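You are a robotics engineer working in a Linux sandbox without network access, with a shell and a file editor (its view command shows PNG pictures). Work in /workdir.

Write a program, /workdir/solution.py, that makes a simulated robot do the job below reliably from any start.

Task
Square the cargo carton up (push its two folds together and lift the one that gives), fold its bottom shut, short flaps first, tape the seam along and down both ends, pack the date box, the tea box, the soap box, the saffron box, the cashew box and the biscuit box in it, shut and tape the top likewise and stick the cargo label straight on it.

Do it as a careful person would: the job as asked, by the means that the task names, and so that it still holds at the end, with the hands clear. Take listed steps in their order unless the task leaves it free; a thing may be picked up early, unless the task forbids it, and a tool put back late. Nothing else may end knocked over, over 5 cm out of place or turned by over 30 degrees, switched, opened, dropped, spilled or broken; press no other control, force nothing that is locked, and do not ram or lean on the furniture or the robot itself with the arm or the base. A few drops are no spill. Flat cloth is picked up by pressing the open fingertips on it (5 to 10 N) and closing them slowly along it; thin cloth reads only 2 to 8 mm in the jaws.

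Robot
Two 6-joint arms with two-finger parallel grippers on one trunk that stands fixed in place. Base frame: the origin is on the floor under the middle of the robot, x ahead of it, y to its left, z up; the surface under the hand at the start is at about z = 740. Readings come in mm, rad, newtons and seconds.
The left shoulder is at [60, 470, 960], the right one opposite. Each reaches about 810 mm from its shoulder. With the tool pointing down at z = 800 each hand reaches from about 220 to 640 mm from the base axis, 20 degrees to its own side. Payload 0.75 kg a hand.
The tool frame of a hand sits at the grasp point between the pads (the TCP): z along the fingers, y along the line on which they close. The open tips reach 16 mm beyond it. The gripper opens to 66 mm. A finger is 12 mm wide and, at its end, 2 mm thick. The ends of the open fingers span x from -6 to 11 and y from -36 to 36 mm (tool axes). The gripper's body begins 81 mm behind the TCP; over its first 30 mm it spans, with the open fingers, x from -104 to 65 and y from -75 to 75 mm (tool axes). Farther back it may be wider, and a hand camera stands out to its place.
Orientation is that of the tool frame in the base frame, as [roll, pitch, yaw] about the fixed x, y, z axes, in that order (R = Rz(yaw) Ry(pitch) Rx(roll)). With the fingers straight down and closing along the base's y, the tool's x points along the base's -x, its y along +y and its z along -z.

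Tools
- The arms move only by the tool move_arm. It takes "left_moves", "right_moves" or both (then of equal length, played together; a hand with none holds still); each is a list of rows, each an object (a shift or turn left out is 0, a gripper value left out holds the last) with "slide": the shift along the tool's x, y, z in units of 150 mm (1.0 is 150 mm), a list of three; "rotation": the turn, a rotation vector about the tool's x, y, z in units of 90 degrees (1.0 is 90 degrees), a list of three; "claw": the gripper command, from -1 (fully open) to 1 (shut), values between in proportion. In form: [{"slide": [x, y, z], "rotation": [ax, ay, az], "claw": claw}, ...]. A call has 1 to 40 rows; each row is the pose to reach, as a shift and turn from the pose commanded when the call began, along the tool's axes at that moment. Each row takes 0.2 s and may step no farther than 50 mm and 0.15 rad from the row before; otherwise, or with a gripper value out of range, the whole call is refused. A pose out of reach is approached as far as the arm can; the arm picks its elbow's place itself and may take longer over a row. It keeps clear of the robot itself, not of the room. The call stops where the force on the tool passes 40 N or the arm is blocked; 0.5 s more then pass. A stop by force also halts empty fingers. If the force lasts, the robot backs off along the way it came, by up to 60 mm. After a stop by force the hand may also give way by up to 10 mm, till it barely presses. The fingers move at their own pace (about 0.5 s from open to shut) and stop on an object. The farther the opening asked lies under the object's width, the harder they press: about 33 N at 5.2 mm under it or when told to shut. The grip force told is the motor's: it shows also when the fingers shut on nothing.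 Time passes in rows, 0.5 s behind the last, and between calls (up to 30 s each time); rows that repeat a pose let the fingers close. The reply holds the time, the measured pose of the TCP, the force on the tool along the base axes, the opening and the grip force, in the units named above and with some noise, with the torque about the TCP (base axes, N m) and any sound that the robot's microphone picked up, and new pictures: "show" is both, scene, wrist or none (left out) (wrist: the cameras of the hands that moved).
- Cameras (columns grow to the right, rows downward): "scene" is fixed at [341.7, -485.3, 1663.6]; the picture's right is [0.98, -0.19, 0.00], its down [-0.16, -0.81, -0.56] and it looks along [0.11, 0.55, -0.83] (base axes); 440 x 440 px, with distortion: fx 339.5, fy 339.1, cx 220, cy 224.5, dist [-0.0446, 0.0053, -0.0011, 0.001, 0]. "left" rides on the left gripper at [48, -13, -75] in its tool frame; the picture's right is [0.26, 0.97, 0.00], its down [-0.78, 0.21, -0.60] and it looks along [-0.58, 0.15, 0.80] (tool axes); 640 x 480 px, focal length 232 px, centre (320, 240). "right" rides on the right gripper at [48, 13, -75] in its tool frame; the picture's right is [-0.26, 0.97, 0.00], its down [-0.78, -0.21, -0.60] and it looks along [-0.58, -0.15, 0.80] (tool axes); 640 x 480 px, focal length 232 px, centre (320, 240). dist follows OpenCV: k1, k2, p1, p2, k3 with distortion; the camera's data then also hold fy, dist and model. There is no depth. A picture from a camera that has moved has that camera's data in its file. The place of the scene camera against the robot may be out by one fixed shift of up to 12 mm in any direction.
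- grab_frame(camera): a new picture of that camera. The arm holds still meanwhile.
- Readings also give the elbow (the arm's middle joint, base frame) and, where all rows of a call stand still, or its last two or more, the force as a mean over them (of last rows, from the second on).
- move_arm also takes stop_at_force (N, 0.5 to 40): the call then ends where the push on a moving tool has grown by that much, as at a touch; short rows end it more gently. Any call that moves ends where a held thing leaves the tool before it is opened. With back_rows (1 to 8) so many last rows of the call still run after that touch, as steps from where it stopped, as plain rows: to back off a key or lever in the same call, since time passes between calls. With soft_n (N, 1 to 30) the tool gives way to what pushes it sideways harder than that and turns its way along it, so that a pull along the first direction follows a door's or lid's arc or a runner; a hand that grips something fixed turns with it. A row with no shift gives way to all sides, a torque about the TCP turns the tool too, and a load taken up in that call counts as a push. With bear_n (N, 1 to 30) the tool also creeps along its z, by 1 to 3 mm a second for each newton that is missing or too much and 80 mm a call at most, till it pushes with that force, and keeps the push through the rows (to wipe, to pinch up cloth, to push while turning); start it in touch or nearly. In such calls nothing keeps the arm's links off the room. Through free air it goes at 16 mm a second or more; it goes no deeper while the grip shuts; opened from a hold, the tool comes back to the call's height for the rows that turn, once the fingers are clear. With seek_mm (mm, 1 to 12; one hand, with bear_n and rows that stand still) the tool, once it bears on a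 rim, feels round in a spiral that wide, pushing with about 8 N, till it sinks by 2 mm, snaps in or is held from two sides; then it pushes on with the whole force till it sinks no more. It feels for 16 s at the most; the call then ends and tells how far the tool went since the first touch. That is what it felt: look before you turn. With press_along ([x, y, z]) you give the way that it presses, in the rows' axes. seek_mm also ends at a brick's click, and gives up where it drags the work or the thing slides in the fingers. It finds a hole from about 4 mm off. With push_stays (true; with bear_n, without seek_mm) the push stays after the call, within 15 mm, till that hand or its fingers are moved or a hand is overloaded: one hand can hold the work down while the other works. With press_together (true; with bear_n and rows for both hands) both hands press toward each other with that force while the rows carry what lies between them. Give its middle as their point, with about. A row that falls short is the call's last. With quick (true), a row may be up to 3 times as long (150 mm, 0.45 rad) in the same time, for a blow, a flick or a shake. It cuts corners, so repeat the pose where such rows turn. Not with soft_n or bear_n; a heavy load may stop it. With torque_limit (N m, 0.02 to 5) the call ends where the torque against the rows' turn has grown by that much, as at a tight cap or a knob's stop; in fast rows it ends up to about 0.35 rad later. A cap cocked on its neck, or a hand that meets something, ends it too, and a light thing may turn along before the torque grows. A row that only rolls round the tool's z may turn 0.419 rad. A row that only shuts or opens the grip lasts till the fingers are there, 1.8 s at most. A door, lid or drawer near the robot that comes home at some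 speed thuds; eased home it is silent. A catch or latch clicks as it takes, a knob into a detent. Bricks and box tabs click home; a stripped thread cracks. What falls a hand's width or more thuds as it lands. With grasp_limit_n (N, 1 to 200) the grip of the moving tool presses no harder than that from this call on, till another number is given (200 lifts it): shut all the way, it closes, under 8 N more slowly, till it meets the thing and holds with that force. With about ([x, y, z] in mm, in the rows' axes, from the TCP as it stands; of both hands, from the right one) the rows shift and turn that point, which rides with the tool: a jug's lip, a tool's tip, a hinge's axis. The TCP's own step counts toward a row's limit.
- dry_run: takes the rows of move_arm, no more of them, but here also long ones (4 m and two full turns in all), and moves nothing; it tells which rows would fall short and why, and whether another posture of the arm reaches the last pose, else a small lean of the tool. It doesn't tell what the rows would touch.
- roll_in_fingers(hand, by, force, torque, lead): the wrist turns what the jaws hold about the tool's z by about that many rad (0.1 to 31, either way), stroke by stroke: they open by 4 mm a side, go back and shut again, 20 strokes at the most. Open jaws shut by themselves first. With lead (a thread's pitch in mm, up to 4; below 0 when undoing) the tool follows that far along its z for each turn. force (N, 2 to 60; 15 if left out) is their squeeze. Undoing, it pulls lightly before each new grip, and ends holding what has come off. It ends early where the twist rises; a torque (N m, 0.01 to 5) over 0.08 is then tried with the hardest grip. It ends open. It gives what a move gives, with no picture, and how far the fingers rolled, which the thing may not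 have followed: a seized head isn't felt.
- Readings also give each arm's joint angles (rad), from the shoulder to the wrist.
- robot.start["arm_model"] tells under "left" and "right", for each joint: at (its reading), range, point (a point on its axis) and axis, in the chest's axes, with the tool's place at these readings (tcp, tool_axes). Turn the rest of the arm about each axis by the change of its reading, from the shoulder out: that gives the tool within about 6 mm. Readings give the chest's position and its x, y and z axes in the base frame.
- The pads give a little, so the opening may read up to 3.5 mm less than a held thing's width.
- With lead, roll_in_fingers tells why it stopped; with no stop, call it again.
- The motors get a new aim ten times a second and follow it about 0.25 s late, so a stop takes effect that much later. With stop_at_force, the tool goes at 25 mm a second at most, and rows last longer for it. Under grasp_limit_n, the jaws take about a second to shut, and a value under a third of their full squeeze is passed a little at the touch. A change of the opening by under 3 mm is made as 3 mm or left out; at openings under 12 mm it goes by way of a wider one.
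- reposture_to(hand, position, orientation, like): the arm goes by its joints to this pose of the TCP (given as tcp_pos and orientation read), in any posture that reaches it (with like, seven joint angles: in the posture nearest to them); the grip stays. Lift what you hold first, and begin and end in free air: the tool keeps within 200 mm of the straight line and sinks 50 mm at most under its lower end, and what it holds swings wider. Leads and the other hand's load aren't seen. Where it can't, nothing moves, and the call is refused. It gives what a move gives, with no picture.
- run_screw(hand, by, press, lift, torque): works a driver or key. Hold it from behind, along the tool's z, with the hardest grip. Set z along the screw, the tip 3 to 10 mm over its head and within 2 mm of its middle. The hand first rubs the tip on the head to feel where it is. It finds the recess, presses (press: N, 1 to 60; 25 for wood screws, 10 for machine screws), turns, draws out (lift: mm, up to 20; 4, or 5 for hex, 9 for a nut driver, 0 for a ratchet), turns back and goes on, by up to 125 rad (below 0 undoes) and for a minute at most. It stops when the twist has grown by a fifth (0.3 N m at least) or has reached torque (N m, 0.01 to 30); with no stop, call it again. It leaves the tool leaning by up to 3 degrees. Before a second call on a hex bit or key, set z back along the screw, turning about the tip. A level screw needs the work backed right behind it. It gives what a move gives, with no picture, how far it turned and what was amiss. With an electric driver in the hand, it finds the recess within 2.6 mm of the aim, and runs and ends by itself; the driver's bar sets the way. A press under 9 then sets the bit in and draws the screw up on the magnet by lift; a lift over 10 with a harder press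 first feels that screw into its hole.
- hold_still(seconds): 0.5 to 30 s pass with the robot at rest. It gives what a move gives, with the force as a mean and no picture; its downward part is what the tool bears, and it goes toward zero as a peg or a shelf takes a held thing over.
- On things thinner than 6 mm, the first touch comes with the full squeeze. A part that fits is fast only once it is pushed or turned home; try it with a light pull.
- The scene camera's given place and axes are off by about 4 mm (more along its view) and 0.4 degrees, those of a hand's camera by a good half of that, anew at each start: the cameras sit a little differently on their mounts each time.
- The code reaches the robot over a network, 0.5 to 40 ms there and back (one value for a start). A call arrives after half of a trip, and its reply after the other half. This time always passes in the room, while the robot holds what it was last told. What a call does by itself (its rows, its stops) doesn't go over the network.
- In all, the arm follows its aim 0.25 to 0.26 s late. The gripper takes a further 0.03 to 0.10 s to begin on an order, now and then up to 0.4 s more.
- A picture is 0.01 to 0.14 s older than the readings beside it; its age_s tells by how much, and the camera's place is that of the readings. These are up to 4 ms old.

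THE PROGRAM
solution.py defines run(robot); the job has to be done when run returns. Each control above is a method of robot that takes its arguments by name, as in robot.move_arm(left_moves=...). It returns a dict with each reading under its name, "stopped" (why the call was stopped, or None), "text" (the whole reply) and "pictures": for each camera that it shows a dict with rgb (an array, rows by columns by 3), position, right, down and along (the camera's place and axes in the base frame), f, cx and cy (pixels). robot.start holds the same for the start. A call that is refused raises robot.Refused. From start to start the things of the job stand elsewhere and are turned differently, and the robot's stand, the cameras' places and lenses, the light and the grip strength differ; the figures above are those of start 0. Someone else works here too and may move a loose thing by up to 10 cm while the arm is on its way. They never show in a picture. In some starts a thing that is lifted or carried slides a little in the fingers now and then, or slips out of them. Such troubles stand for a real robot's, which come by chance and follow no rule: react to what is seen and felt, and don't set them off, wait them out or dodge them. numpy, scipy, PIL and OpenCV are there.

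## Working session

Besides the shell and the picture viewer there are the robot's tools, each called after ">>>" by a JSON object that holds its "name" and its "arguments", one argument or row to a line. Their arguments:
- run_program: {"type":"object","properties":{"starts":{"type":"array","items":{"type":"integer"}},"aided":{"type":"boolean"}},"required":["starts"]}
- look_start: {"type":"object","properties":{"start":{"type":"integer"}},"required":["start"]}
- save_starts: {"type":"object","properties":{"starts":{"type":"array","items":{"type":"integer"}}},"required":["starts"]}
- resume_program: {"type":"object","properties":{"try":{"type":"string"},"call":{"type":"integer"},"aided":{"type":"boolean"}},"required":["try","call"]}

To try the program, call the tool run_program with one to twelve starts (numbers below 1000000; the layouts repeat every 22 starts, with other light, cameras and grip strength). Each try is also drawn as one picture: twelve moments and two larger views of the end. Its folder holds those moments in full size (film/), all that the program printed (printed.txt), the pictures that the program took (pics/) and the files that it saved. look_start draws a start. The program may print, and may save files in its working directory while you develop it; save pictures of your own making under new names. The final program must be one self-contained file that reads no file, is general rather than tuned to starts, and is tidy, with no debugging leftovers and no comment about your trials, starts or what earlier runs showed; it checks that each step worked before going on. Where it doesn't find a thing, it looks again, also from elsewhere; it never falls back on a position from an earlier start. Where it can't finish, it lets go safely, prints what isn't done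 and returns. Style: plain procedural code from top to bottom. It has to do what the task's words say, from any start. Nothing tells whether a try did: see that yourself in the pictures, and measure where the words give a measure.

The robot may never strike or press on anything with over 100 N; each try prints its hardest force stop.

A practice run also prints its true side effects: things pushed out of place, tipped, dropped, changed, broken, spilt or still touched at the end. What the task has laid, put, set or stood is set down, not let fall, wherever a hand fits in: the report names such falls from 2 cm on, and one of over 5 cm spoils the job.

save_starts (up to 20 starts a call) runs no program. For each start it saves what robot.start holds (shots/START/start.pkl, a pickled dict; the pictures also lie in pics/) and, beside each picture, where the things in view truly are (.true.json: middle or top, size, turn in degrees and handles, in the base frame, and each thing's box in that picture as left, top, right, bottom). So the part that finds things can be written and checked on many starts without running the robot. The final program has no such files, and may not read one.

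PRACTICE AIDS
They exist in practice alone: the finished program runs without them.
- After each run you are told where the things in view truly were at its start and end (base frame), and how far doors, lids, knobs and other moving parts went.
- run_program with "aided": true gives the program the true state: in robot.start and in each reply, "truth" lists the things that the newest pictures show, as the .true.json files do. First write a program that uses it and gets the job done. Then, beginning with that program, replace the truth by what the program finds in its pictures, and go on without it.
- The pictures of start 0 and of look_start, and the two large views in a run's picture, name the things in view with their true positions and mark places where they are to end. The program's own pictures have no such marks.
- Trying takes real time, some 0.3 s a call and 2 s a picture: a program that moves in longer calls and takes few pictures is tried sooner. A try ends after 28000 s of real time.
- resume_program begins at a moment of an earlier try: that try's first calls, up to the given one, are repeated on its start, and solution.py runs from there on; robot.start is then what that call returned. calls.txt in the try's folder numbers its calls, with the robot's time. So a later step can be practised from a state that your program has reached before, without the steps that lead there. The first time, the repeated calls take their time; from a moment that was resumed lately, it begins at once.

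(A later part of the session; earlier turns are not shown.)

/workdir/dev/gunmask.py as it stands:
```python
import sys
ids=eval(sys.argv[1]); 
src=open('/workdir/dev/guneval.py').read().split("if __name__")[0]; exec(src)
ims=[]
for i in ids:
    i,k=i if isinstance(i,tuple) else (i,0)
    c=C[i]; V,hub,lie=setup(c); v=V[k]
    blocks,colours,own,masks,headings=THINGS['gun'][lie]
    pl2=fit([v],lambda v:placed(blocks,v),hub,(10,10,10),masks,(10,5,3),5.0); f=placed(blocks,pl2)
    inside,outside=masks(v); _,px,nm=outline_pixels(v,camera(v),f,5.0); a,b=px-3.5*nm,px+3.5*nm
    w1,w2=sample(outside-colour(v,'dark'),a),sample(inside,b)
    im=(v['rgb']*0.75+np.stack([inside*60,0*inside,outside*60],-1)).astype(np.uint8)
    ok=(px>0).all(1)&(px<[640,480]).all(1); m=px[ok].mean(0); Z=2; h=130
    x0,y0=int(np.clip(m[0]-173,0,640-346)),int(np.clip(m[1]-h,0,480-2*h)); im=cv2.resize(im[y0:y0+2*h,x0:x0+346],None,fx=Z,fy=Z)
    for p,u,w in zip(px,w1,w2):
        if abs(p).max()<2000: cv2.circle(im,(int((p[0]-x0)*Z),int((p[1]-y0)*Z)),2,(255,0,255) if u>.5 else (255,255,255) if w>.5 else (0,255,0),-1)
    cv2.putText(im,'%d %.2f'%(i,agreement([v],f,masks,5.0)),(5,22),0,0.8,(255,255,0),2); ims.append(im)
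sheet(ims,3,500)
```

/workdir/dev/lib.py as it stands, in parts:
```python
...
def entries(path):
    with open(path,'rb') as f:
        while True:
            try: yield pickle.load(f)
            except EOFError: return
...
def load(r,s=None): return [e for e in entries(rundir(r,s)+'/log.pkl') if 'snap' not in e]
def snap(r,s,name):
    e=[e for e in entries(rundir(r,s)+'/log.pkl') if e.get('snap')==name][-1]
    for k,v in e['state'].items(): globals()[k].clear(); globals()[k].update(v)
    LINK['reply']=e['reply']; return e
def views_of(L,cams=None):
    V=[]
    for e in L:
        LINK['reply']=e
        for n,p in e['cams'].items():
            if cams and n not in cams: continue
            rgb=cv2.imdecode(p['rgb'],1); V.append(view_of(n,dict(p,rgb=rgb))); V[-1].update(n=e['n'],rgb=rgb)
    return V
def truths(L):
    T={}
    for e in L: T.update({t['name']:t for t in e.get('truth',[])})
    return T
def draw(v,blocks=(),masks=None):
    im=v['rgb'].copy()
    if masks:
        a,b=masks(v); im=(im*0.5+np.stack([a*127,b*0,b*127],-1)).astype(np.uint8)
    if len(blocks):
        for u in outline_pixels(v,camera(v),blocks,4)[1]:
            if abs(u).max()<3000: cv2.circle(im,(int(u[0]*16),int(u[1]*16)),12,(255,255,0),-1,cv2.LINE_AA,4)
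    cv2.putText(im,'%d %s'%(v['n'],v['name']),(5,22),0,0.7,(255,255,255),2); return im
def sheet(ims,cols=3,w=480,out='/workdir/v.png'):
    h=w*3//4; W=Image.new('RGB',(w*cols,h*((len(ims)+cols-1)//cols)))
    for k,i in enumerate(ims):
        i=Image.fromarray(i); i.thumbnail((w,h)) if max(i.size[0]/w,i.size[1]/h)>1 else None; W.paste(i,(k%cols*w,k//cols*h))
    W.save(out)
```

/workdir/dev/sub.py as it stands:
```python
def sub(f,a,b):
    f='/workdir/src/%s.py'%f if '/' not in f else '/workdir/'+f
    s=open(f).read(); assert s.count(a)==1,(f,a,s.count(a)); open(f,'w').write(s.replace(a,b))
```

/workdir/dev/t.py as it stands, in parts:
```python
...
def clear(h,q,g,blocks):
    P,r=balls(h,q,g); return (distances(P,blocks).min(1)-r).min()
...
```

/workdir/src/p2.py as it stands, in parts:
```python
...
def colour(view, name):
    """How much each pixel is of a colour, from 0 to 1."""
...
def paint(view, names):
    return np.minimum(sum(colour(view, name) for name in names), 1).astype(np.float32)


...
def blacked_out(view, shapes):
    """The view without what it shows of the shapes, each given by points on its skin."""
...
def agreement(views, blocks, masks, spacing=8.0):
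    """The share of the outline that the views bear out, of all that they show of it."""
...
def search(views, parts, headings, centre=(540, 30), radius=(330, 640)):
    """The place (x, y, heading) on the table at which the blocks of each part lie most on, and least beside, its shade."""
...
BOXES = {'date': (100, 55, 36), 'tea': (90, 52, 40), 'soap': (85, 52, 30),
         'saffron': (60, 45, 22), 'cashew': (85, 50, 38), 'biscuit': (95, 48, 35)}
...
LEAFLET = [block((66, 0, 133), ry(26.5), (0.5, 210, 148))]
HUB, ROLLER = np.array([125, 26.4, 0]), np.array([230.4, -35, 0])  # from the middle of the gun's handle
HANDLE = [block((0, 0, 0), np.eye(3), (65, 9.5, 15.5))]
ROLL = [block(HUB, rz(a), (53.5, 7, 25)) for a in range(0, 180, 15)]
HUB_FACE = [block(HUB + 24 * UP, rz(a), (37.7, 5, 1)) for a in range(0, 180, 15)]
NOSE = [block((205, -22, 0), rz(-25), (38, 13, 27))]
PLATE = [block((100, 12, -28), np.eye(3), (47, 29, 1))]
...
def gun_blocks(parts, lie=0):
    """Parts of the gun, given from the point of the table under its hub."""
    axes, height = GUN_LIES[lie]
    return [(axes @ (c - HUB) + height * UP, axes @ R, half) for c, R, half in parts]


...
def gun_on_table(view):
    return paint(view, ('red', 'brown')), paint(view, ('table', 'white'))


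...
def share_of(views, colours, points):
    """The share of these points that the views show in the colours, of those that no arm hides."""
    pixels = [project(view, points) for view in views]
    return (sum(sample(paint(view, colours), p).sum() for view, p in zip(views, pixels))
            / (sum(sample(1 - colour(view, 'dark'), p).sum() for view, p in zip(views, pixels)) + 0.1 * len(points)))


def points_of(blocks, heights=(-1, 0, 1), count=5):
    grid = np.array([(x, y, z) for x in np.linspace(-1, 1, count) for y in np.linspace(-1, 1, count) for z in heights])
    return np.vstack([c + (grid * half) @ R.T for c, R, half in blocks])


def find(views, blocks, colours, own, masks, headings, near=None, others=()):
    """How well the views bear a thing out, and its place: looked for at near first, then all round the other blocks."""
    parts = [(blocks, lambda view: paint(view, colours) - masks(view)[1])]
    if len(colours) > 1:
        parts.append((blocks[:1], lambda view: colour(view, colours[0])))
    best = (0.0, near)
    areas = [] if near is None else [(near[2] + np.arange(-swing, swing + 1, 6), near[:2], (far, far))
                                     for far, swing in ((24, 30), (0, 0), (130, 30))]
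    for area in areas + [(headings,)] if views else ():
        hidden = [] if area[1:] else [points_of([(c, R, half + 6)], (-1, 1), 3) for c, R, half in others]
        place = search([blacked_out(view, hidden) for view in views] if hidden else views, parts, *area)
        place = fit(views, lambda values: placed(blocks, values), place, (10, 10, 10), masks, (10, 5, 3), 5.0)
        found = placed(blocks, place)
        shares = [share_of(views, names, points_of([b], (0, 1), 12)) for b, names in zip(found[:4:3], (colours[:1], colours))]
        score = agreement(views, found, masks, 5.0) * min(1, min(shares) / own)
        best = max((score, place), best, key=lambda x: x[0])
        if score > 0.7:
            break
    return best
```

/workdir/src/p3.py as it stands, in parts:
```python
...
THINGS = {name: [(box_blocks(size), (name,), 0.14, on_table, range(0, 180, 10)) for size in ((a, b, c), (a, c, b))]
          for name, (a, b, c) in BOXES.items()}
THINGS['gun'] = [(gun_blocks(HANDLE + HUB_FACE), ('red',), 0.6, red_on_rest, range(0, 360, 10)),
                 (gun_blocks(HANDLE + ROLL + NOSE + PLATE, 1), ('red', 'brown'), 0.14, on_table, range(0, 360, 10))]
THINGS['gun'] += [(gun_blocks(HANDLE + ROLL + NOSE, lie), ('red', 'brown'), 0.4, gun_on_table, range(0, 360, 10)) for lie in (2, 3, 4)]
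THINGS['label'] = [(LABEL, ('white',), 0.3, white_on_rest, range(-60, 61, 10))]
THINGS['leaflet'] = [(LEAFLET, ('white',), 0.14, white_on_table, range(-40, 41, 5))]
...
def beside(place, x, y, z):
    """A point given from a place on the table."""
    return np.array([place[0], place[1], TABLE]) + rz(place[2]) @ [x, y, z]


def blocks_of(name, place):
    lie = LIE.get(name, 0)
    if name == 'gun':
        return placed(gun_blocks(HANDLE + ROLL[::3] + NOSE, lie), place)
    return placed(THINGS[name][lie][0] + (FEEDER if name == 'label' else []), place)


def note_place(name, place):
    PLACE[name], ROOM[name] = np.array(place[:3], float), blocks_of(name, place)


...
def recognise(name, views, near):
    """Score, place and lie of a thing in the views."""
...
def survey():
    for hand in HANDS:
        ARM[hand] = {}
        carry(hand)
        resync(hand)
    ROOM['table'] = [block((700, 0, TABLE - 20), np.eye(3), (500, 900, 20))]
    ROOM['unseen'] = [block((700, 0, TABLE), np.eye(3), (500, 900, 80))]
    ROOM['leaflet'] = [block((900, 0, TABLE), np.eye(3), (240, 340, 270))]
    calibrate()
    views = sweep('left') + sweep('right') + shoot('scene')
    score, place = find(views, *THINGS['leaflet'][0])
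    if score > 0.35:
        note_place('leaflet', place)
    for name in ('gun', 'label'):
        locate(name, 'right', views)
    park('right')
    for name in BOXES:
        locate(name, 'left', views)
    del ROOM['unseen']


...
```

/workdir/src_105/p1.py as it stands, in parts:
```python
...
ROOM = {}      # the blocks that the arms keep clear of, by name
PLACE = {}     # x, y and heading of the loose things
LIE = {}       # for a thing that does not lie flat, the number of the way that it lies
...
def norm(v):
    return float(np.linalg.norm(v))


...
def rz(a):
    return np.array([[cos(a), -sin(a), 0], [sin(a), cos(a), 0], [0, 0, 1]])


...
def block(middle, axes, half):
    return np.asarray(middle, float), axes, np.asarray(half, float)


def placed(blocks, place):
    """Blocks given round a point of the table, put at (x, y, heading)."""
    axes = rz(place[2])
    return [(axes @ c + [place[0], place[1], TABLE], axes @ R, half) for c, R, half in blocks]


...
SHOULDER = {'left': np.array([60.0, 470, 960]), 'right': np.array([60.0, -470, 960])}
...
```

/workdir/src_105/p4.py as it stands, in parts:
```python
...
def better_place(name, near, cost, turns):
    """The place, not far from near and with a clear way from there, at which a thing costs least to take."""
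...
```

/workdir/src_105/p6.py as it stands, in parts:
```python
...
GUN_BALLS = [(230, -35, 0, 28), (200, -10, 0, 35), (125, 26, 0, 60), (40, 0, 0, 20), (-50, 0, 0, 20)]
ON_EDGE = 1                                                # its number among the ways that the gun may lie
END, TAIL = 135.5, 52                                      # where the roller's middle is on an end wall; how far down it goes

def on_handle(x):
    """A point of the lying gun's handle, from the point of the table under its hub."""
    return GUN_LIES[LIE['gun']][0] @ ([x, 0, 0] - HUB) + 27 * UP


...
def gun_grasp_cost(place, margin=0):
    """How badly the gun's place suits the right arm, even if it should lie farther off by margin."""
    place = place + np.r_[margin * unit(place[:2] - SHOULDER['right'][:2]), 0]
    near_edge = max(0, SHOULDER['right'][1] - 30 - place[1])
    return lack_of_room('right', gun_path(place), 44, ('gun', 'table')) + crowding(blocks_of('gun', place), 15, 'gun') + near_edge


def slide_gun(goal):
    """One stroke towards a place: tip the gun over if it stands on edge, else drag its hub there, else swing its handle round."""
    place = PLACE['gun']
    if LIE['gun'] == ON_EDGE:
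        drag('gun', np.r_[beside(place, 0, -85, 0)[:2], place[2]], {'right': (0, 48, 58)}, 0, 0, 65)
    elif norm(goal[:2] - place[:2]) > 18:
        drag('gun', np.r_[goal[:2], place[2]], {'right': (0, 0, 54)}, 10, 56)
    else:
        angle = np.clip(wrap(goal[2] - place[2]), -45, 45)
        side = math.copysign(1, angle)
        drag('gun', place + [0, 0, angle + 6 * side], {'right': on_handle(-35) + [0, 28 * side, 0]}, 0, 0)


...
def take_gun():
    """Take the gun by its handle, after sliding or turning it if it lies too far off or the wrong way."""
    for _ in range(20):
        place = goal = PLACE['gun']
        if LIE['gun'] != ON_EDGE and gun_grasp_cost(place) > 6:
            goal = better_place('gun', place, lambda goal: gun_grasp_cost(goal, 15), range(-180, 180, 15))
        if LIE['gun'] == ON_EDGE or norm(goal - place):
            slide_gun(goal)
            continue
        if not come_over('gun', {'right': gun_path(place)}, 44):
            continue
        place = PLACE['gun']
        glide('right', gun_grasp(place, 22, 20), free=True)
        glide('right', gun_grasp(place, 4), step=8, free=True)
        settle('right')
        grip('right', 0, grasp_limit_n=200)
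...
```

View /workdir/v.png

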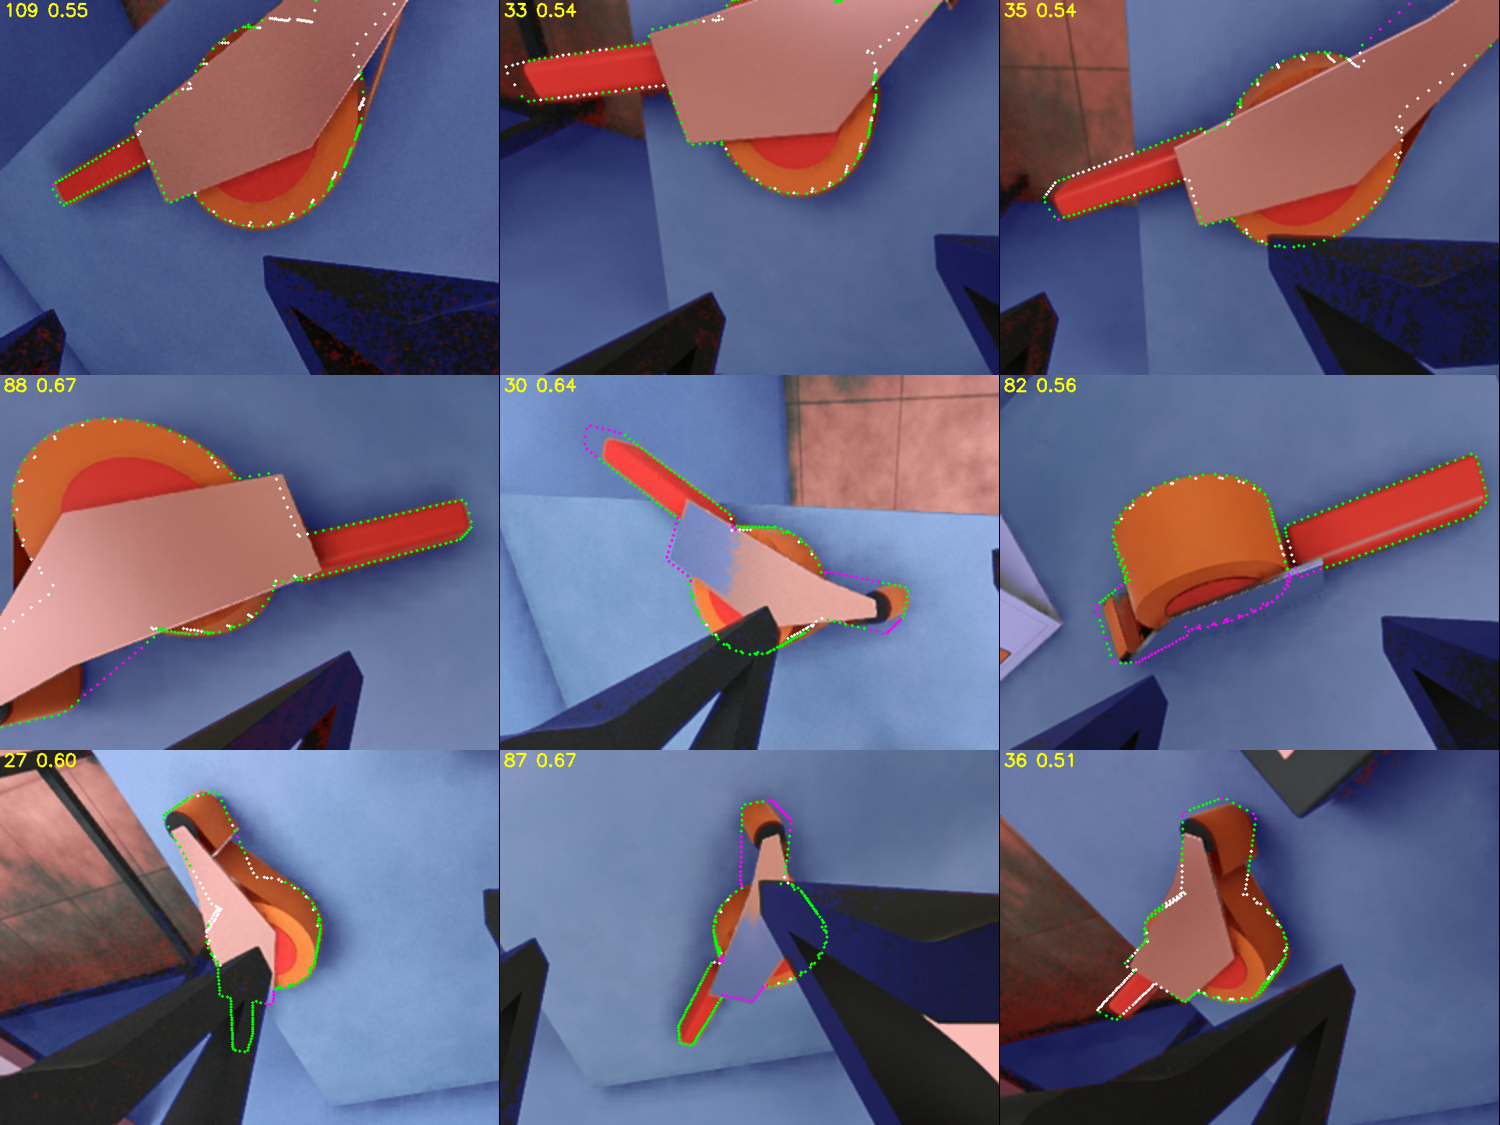

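```bash
cd /workdir && cat > /tmp/v1.py <<'E'
ROLL = [block(HUB, rz(a), (53.5, 7, 25)) for a in range(60, 240, 15)]
STRAND=[block((186,16,0),rz(-52),(46,12,24))]
def gun_on_table(view): return paint(view, ('red', 'tape')), colour(view, 'table')
THINGS['gun'][1:]=[(gun_blocks(HANDLE + ROLL + NOSE + STRAND + (PLATE if lie==1 else []), lie), ('red', 'tape'), 0.2 if lie==1 else 0.4, gun_on_table, range(0, 360, 10)) for lie in (1,2,3,4)]
E
python3 dev/gunmask.py "[109,33,35,88,30,82,(27,1),(87,1),(36,1),6,42,(50,1)]" /tmp/v1.py
```

```text
(no output)
```

View /workdir/v.png

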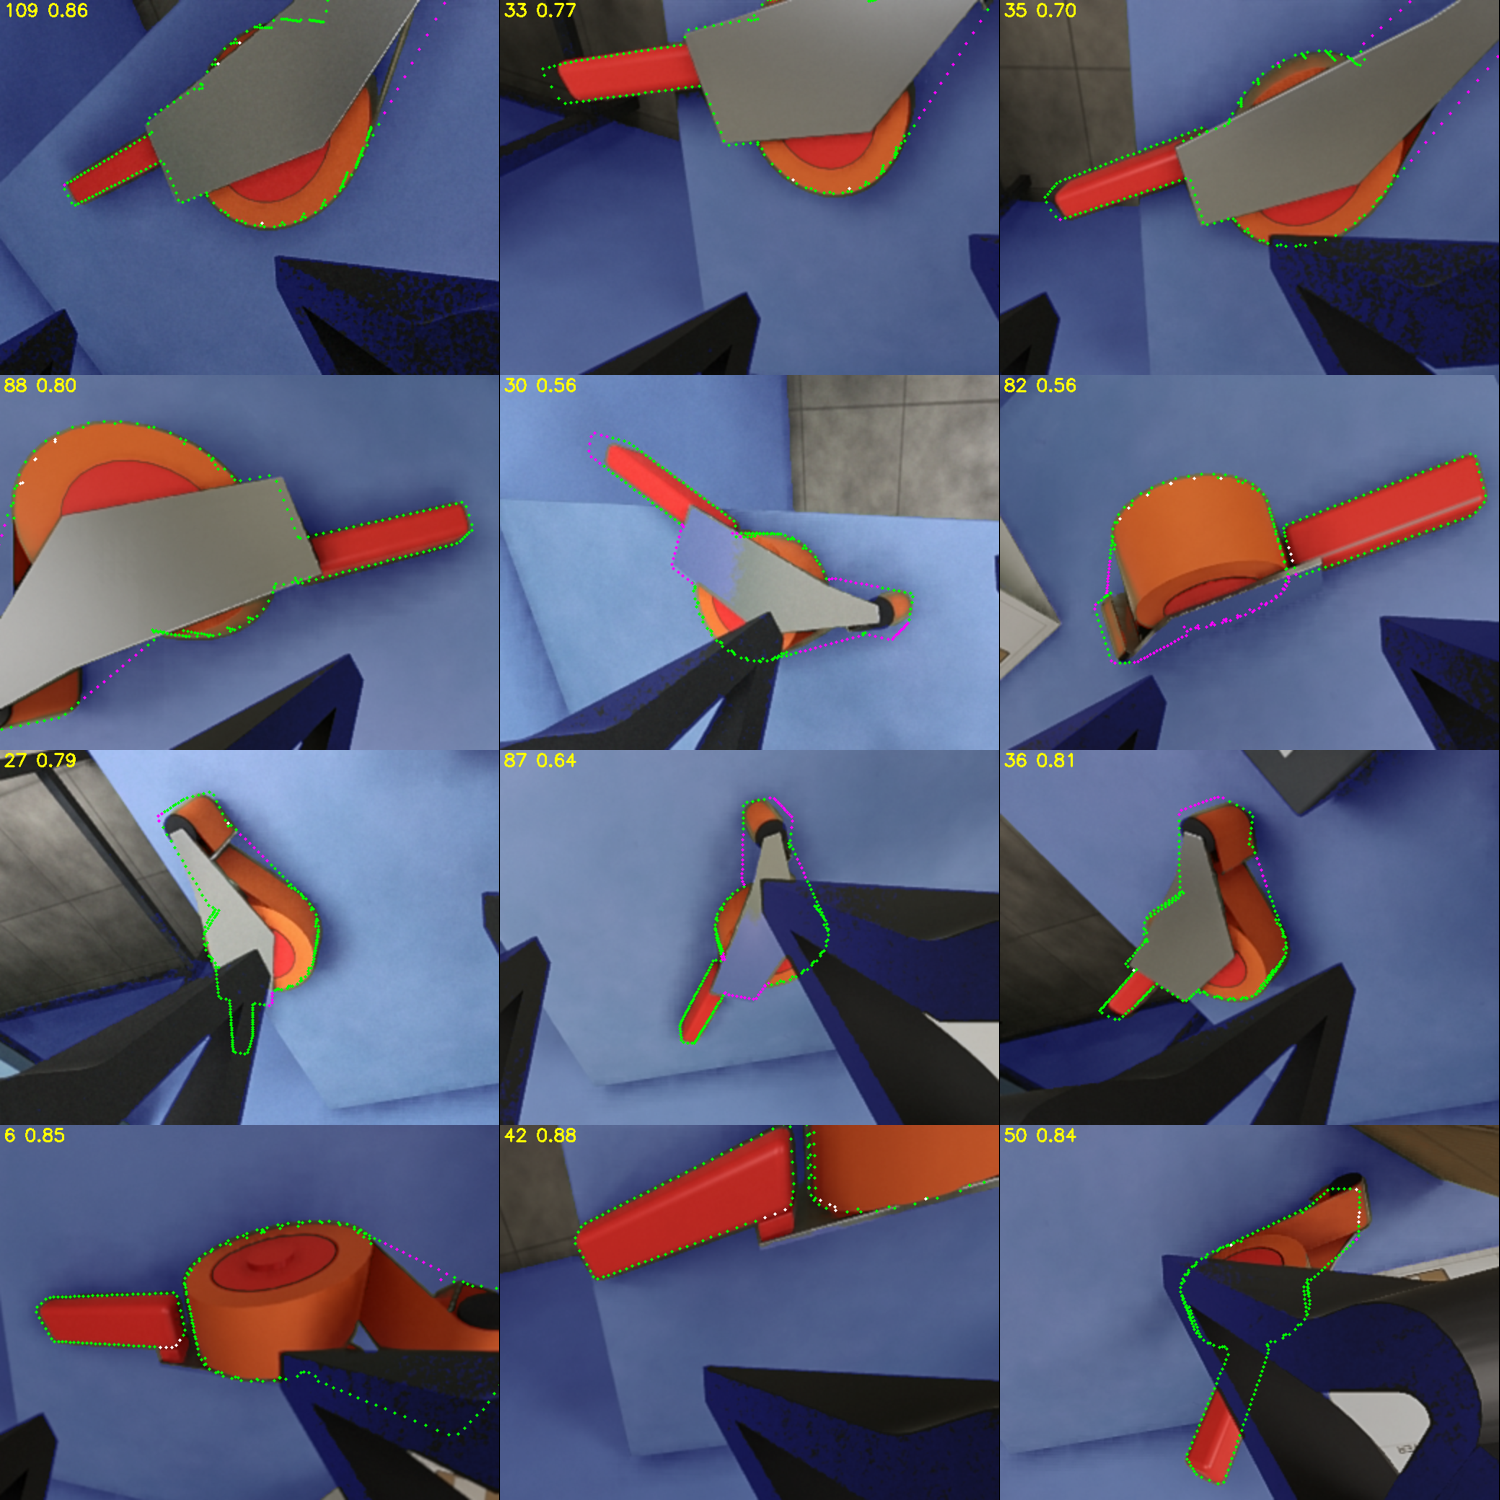

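```bash
cd /workdir && sed -i 's/STRAND=.*/STRAND=[block((179,15,0),rz(-62),(42,10,24))]/' /tmp/v1.py && python3 dev/guneval.py "True" /tmp/v1.py
```

```text
1 084_start14 165 sweep 0 3 0.38 14 -174 False 8.3
3 084_start14 173 sweep 0 0 0.5 3 0 True 9.0
5 084_start14 181 sweep 0 2 0.22 10 4 False 9.4
9 089_start55 59 near 0 0 0.0 409 112 False 12.2
11 089_start55 68 near 0 0 0.0 290 112 False 14.2
13 089_start55 77 near 0 0 0.0 272 112 False 14.0
18 091_start67 193 near 1 2 0.37 29 -2 False 17.8
19 091_start67 200 sweep 1 0 0.0 283 -147 False 13.0
20 091_start67 203 near 1 0 0.0 331 -157 False 17.9
28 091_start70 174 near 1 2 0.38 89 18 False 14.9
29 091_start70 181 sweep 1 2 0.07 44 -26 False 11.1
30 091_start70 183 near 1 1 0.56 7 -1 True 16.7
42 092_start80 163 near 2 3 0.58 5 175 False 15.4
49 094_start81 170 near 4 0 0.0 456 -64 False 12.9
51 094_start81 179 near 4 0 0.0 124 126 False 16.0
54 094_start81 195 sweep 4 2 0.18 5 109 False 12.2
61 104_start141 192 near 2 2 0.58 8 1 True 12.1
80 105_start110 177 near 3 3 0.6 3 -1 True 14.3
82 105_start110 186 near 3 3 0.57 3 -1 True 15.4
83 105_start110 193 sweep 3 3 0.57 9 -1 True 9.4
84 105_start110 195 near 3 3 0.59 4 -1 True 13.0
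85 105_start110 202 sweep 3 3 0.59 7 -1 True 10.0
n 115 good>.6 93 good>.42 101 wrong>.42 1 wrong>.6 0 time 6.0
```

```bash
cd /workdir && cat > /tmp/e.py <<'E'
exec(open('/workdir/dev/sub.py').read())
sub('p2',"ROLL = [block(HUB, rz(a), (53.5, 7, 25)) for a in range(0, 180, 15)]","ROLL = [block(HUB, rz(a), (53.5, 7, 25)) for a in range(60, 240, 15)]")
sub('p2',"NOSE = [block((205, -22, 0), rz(-25), (38, 13, 27))]","NOSE = [block((205, -22, 0), rz(-25), (38, 13, 27)), block((179, 15, 0), rz(-62), (42, 10, 24))]")
sub('p2',"return paint(view, ('red', 'brown')), paint(view, ('table', 'white'))","return paint(view, ('red', 'tape')), colour(view, 'table')")
sub('p3',"""                 (gun_blocks(HANDLE + ROLL + NOSE + PLATE, 1), ('red', 'brown'), 0.14, on_table, range(0, 360, 10))]
THINGS['gun'] += [(gun_blocks(HANDLE + ROLL + NOSE, lie), ('red', 'brown'), 0.4, gun_on_table, range(0, 360, 10)) for lie in (2, 3, 4)]
""","""                 (gun_blocks(HANDLE + ROLL + NOSE + PLATE, 1), ('red', 'tape'), 0.2, gun_on_table, range(0, 360, 10))]
THINGS['gun'] += [(gun_blocks(HANDLE + ROLL + NOSE, lie), ('red', 'tape'), 0.4, gun_on_table, range(0, 360, 10)) for lie in (2, 3, 4)]
""")
sub('p6',"ON_EDGE = 1                                                # its number among the ways that the gun may lie\n","ON_EDGE = (2, 3, 4)                                        # their numbers among the ways that the gun may lie\n")
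sub('p6',"    if LIE['gun'] == ON_EDGE:\n","    if LIE['gun'] in ON_EDGE:\n")
sub('p6',"""        if LIE['gun'] != ON_EDGE and gun_grasp_cost(place) > 6:
            goal = better_place('gun', place, lambda goal: gun_grasp_cost(goal, 15), range(-180, 180, 15))
        if LIE['gun'] == ON_EDGE or norm(goal - place):
""","""        if LIE['gun'] not in ON_EDGE and gun_grasp_cost(place) > 6:
            goal = better_place('gun', place, lambda goal: gun_grasp_cost(goal, 15) + swing_cost(place, goal), range(-180, 180, 15))
        if LIE['gun'] in ON_EDGE or norm(goal - place):
""")
sub('p6',"def slide_gun(goal):",'''def swing_cost(place, goal):
    """By how much the handle is beyond easy reach while the gun, dragged to the goal, is swung round there."""
    ends = [beside(np.r_[goal[:2], angle], *on_handle(-35)) for angle in np.linspace(place[2], goal[2], 4)]
    return (goal[2] != place[2]) * max(0, max(norm((end - SHOULDER['right'])[:2]) for end in ends) - 680) / 2


def slide_gun(goal):''')
E
python3 /tmp/e.py; cat > /tmp/a.py <<'E'
exec(open('/workdir/dev/lib.py').read())
from multiprocessing import Pool
cv2.setNumThreads(1)
def one(f):
    L=[]; ok=False
    try:
      for e in entries(f):
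        if 'snap' in e:
            if e['snap']!='survey':
                for k,v in e['state'].items(): globals()[k].clear(); globals()[k].update(v)
                ok=True; break
        else: L.append(e)
      N=[e['n'] for e in L if 'look' in e['tag']]
    except Exception: return
    if not N or not ok: return
    V=views_of([e for e in L if N[0]<=e['n']<=N[0]+13 and e['cams']])[:7]
    new=find(V,*THINGS['leaflet'][0])
    return '%s %.2f %s'%(f.split('/')[-2],new[0],np.round(new[1]))
with Pool(2) as p:
    print(' | '.join(x for x in p.map(one,sorted(glob.glob('/workdir/runs/10[0-9]*/log.pkl')+glob.glob('/workdir/runs/09[0-9]*/log.pkl'))) if x))
E
python3 /tmp/a.py
```

```text
090_start57 0.59 [736.  53.   1.] | 091_start67 0.56 [670.  56.  14.] | 091_start68 0.74 [647. 153.  -2.] | 091_start70 0.61 [681.  54.  -1.] | 091_start72 0.61 [639.  57.  -0.] | 091_start73 0.75 [648.  45.  -0.] | 091_start75 0.71 [742.  60.   1.] | 091_start77 0.73 [637.  40.  -3.] | 091_start78 0.63 [621. -28.  -1.] | 092_start80 0.86 [685.  56.  -7.] | 092_start90 0.78 [647. 154.  -2.] | 093_start88 0.63 [749.   8.   5.] | 094_start81 0.63 [635.  59.   1.] | 104_start138 0.75 [638.  55.   0.] | 104_start139 0.66 [648.  45.  -0.] | 104_start140 0.78 [741.  54.   0.] | 104_start141 0.70 [742.  60.   1.] | 104_start142 0.77 [661.  33.   0.] | 104_start143 0.66 [637.  40.  -3.] | 104_start144 0.68 [622. -27.  -2.] | 104_start145 0.65 [735.  53.   1.] | 104_start146 0.71 [688.  58.  -7.] | 104_start147 0.28 [515. -18.  38.] | 104_start148 0.67 [706.  48.   3.] | 104_start149 0.64 [739.  59.   0.] | 105_start104 0.56 [707.  48.   2.] | 105_start110 0.62 [749.   6.   6.] | 105_start128 0.67 [681. -80.   1.] | 105_start135 0.69 [633.  55.   0.] | 105_start137 0.67 [659.  67.  -1.] | 105_start142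 0.75 [661.  32.   0.] | 105_start80 0.86 [687.  56.  -6.] | 105_start88 0.65 [750.   8.   6.]
```

```bash
cd /workdir && cat > /tmp/a.py <<'E'
exec(open('/workdir/dev/lib.py').read())
L=load('104',147)
snap('104',147,'square')
N=[e['n'] for e in L if 'look' in e['tag']]
V=views_of([e for e in L if N[0]<=e['n']<=N[0]+13 and e['cams']])[:7]
sc,pl=find(V,*THINGS['leaflet'][0]); print('leaflet',sc,pl, find(V,*THINGS['leaflet'][0],np.array([640,55,0.])))
sheet([draw(v,placed(LEAFLET,pl),white_on_table) for v in V],4,360)
E
python3 /tmp/a.py
```

```text
leaflet 0.28281254 [514.9 -17.8  38.5] (np.float32(0.7172414), array([639.1,  55.1,   0.7]))
```

View /workdir/v.png

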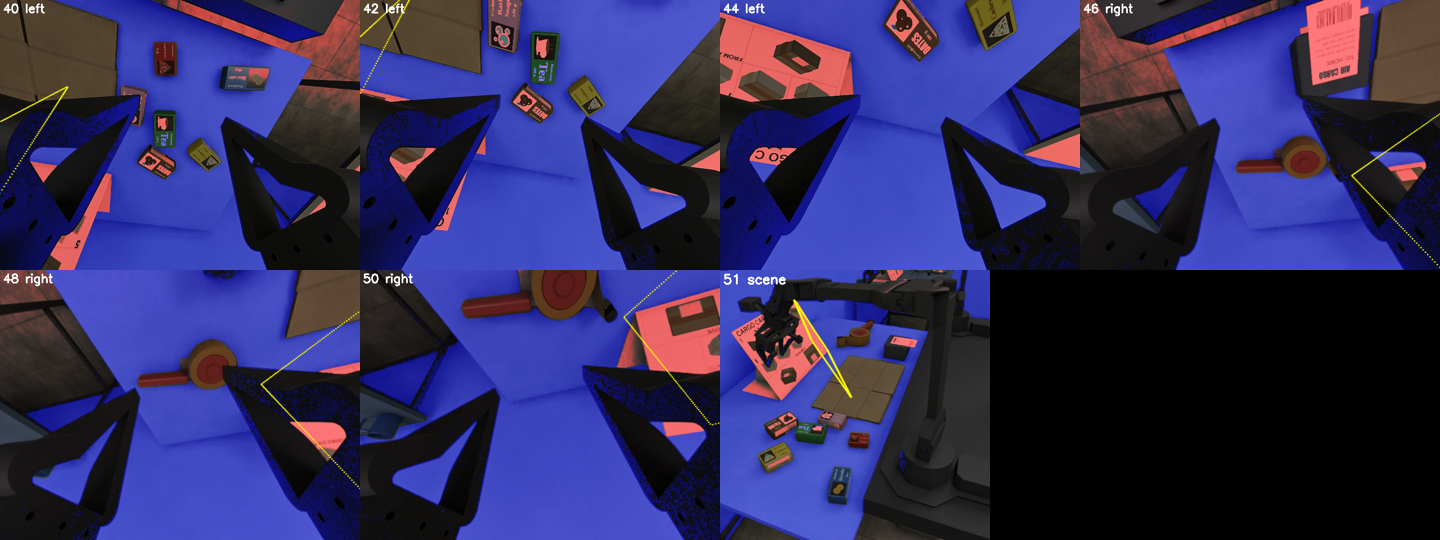

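```bash
cd /workdir && cat > /tmp/e.py <<'E'
exec(open('/workdir/dev/sub.py').read())
sub('p3',"    score, place = find(views, *THINGS['leaflet'][0])\n","""    by_the_wall = search(views, [(LEAFLET, lambda view: colour(view, 'white'))], range(-25, 26, 5), (720, 0), (140, 400))
    score, place = find(views, *THINGS['leaflet'][0], by_the_wall)
""")
E
python3 /tmp/e.py; cat > /tmp/a.py <<'E'
exec(open('/workdir/dev/lib.py').read())
from multiprocessing import Pool
cv2.setNumThreads(1)
def one(f):
    L=[]; ok=False
    try:
      for e in entries(f):
        if 'snap' in e:
            if e['snap']!='survey':
                for k,v in e['state'].items(): globals()[k].clear(); globals()[k].update(v)
                ok=True; break
        else: L.append(e)
      N=[e['n'] for e in L if 'look' in e['tag']]
    except Exception: return
    if not N or not ok: return
    views=views_of([e for e in L if N[0]<=e['n']<=N[0]+13 and e['cams']])[:7]
    by_the_wall = search(views, [(LEAFLET, lambda view: colour(view, 'white'))], range(-25, 26, 5), (720, 0), (140, 400))
    new=find(views,*THINGS['leaflet'][0],by_the_wall)
    out='%s %.2f %s'%(f.split('/')[-2].replace('start',''),new[0],np.round(new[1]).astype(int))
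    # all things from the survey views
    note=dict(PLACE); T=truths(L); PLACE.clear(); LIE.clear(); keep={k:ROOM[k] for k in('table','carton')}; ROOM.clear(); ROOM.update(keep); PLACE['carton']=note['carton']
    note_place('leaflet',new[1]); low=[]
    for name in ['gun','label']+list(BOXES):
        sc,pl,lie=recognise(name,views,None); LIE[name]=lie; note_place(name,pl)
        if sc<0.62 or lie or name in note and norm(pl[:2]-note[name][:2])>10: low.append('%s %.2f l%d d%.0f'%(name,sc,lie,norm(pl[:2]-note.get(name,pl)[:2])))
    return out+(' !! '+', '.join(low) if low else '')
with Pool(2) as p:
    print(' | '.join(x for x in p.map(one,sorted(glob.glob('/workdir/runs/10[0-9]*/log.pkl')+glob.glob('/workdir/runs/0[89][0-9]*/log.pkl')),1) if x))
E
time python3 /tmp/a.py; cp /tmp/a.py dev/surveyeval.py
```

```text
082_1 0.61 [674  43  14] !! gun 0.91 l0 d127 | 083_3 0.60 [631  49   0] !! gun 0.92 l0 d128 | 083_8 0.71 [741  54   0] !! gun 0.90 l0 d128 | 084_14 0.72 [689  58  -7] !! gun 0.82 l0 d128, label 0.70 l0 d27 | 084_3 0.60 [631  49   0] !! gun 0.95 l0 d128 | 084_8 0.71 [740  56   0] !! gun 0.89 l0 d128 | 085_2 0.72 [646 153  -2] !! gun 0.90 l0 d128 | 085_5 0.54 [656  67  -1] !! gun 0.87 l0 d128 | 086_12 0.62 [624 -25  -2] !! gun 0.81 l0 d128 | 086_19 0.73 [686 -33  13] !! gun 0.74 l0 d128 | 087_12 0.65 [623 -27  -2] !! gun 0.79 l0 d128 | 087_19 0.70 [686 -32  13] !! gun 0.78 l0 d128 | 087_7 0.64 [649  45   0] !! gun 0.92 l0 d128 | 088_33 0.67 [638  41  -4] !! gun 0.92 l0 d128, tea 0.61 l0 d0 | 089_53 0.70 [741  57   1] | 089_55 0.66 [639  41  -4] | 090_57 0.59 [736  53   1] | 091_67 0.56 [670  56  14] | 091_68 0.74 [647 153  -2] | 091_70 0.61 [681  54  -1] | 091_72 0.61 [639  57   0] | 091_73 0.75 [648  45   0] | 091_75 0.71 [742  60   1] | 091_77 0.73 [637  40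  -3] | 091_78 0.63 [621 -28  -1] | 092_80 0.86 [685  56  -7] | 092_90 0.78 [647 154  -2] !! cashew 0.44 l0 d29 | 093_88 0.63 [749   8   5] | 094_81 0.63 [635  59   1] !! soap 0.59 l1 d11 | 104_138 0.75 [638  55   0] | 104_139 0.66 [648  45   0] | 104_140 0.78 [741  54   0] | 104_141 0.70 [742  60   1] | 104_142 0.77 [661  33   0] | 104_143 0.66 [637  40  -3] | 104_144 0.68 [622 -27  -2] | 104_145 0.65 [735  53   1] | 104_146 0.71 [688  58  -7] | 104_147 0.72 [639  55   1] | 104_148 0.67 [706  48   3] | 104_149 0.64 [739  59   0] | 105_104 0.57 [707  48   2] | 105_110 0.62 [749   6   6] | 105_128 0.67 [681 -80   1] | 105_135 0.69 [633  55   0] !! tea 0.00 l0 d387, cashew 0.46 l0 d200 | 105_137 0.67 [659  67  -1] | 105_142 0.75 [661  32   0] | 105_80 0.86 [687  56  -6] | 105_88 0.65 [750   8   6]
real	3m25.467s
user	6m27.476s
sys	0m13.191s
```

```bash
cd /workdir && cat > /tmp/a.py <<'E'
exec(open('/workdir/dev/lib.py').read())
L=load('105',135)
snap('105',135,'square')
for e in L:
    if e['n'] in(0,38,51,70): print(e['n'],{t['name'][:4]:(t['centre'][:2],t['yaw']) for t in e.get('truth',[]) if t['name'][:3] in('tea','cas')})
N=[e['n'] for e in L if 'look' in e['tag']]
V=views_of([e for e in L if N[0]<=e['n']<=N[0]+13 and e['cams']])[:7]
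print(PLACE['tea'],PLACE['cashew'])
for n in('tea','cashew'):
    b=placed(THINGS[n][0][0],PLACE[n]); print(n,find(V,*THINGS[n][0],PLACE[n]),[round(float(agreement([v],b,on_table,5.0)),2) for v in V],[round(float(share_of([v],(n,),points_of(b,(0,1),12))),2) for v in V])
sheet([draw(v,blocks_of('tea',PLACE['tea'])+blocks_of('cashew',PLACE['cashew'])) for v in V[:3]+V[6:]]+[draw(v,(),lambda v:(colour(v,'tea'),colour(v,'table'))) for v in V[:3]+V[6:]],4,380)
E
python3 /tmp/a.py
```

```text
0 {'tea ': ([239.0, 525.0], 174.0), 'cash': ([583.0, 352.0], -19.0)}
38 {'tea ': ([239.0, 525.0], 174.0), 'cash': ([583.0, 352.0], -19.0)}
51 {'tea ': ([239.0, 525.0], 174.0), 'cash': ([583.0, 352.0], -19.0)}
70 {'tea ': ([239.0, 525.0], 174.0), 'cash': ([583.0, 352.0], -19.0)}
[236.6 527.2  -3.2] [580.  355.5 161.3]
tea (np.float32(0.65072393), array([235.4, 526.8,  -4.5])) [0.59, 0.0, 0.0, 0.0, 0.0, 0.0, 0.65] [0.15, 0.0, 0.0, 0.0, 0.0, 0.0, 0.39]
cashew (np.float32(0.9842921), array([580. , 355.4, 161.3])) [0.94, 0.94, 0.94, 0.0, 0.0, 0.0, 0.94] [0.61, 0.54, 0.62, 0.0, 0.0, 0.0, 0.63]
```

View /workdir/v.png

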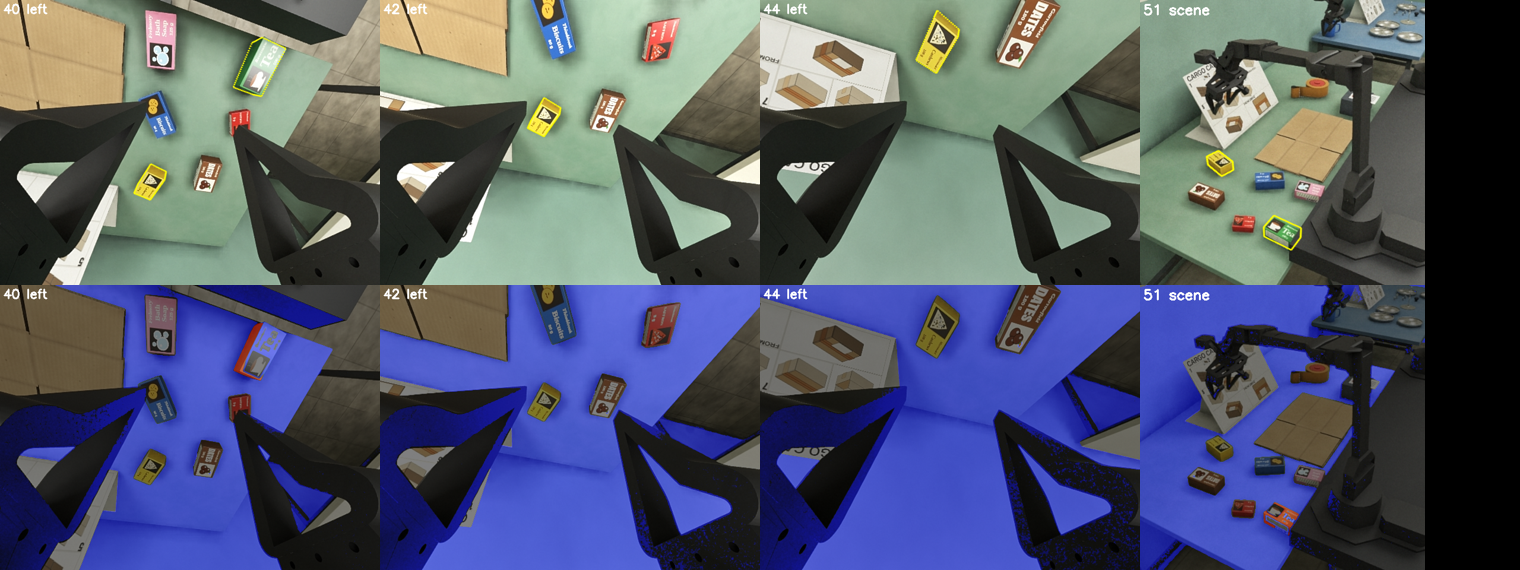

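```bash
cd /workdir && cat > /tmp/e.py <<'E'
exec(open('/workdir/dev/sub.py').read())
sub('p2',"parts = [(blocks, lambda view: paint(view, colours) - masks(view)[1])]","parts = [(blocks, lambda view: paint(view, colours) - 0.35 * masks(view)[1])]")
E
python3 /tmp/e.py; sed -i "s#glob.glob('/workdir/runs/0\[89\]\[0-9\]\*/log.pkl')#glob.glob('/workdir/runs/09[0-9]*/log.pkl')+glob.glob('/workdir/runs/089*/log.pkl')#; s#return out+(' !! '+', '.join(low) if low else '')#return out+' !! '+', '.join(low) if low or new[0]<0.5 else '.'#" dev/surveyeval.py; python3 dev/surveyeval.py; python3 dev/guneval.py "kind=='sweep'"
```

```text
. | . | . | . | . | 091_70 0.61 [681  54  -1] !! cashew 0.42 l0 d26 | . | . | . | . | . | . | 092_90 0.78 [647 154  -2] !! cashew 0.44 l0 d29 | . | . | . | . | . | . | . | . | . | . | . | . | . | . | . | . | 105_128 0.67 [681 -80   1] !! cashew 0.34 l0 d0 | . | . | . | . | .
1 084_start14 165 sweep 0 3 0.38 14 -174 False 8.3
3 084_start14 173 sweep 0 0 0.5 3 0 True 10.0
5 084_start14 181 sweep 0 3 0.25 21 -179 False 8.5
19 091_start67 200 sweep 1 0 0.0 166 161 False 8.9
29 091_start70 181 sweep 1 2 0.16 25 -18 False 9.0
54 094_start81 195 sweep 4 4 0.16 21 20 False 9.2
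83 105_start110 193 sweep 3 3 0.57 9 -1 True 9.5
85 105_start110 202 sweep 3 3 0.59 7 -1 True 9.7
87 105_start135 189 sweep 1 1 0.22 14 1 True 10.7
n 34 good>.6 25 good>.42 28 wrong>.42 0 wrong>.6 0 time 6.6
```

```bash
cd /workdir && cat > /tmp/a.py <<'E'
exec(open('/workdir/dev/lib.py').read())
ims=[]
for r,s,st in(('091',70,'square'),('092',90,'square'),('105',128,'end')):
    L=load(r,s); snap(r,s,st); N=[e['n'] for e in L if 'look' in e['tag']]
    V=views_of([e for e in L if N[0]<=e['n']<=N[0]+13 and e['cams']])[:7]
    by=search(V, [(LEAFLET, lambda view: colour(view, 'white'))], range(-25, 26, 5), (720, 0), (140, 400)); note_place('leaflet',find(V,*THINGS['leaflet'][0],by)[1])
    t=truths(L[:60])['cashew box']; sc,pl,lie=recognise('cashew',V,None); print(t['centre'],t['yaw'],sc,pl,lie,recognise('cashew',V,pl))
    others=[b for other in THINGS if other != 'cashew' and other in PLACE for b in ROOM.get(other, ())]
    hidden=[points_of([(c, R, half + 6)], (-1, 1), 3) for c, R, half in others]
    for v in V[:3]+V[6:]:
        b=blacked_out(v,hidden); im=v['rgb'].copy(); im[b['light']==0]//=3; ims.append(draw(dict(v,rgb=im),placed(THINGS['cashew'][0][0],pl)))
sheet(ims,4,380)
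E
python3 /tmp/a.py
```

```text
[449.0, 533.0, 759.0] -35.0 0.41903192 [469.  540.2  56.5] 0 (np.float32(0.41903192), array([469. , 540.2,  56.5]), 0)
[462.0, 308.0, 759.0] 63.0 0.44142503 [483.9 316.8 153. ] 0 (np.float32(0.4434917), array([483.9, 316.7, 152.8]), 0)
[619.0, 306.0, 759.0] 99.0 0.33872795 [629.8 322.2   2.2] 0 (np.float32(0.3390814), array([629.7, 322.1,   2. ]), 0)
```

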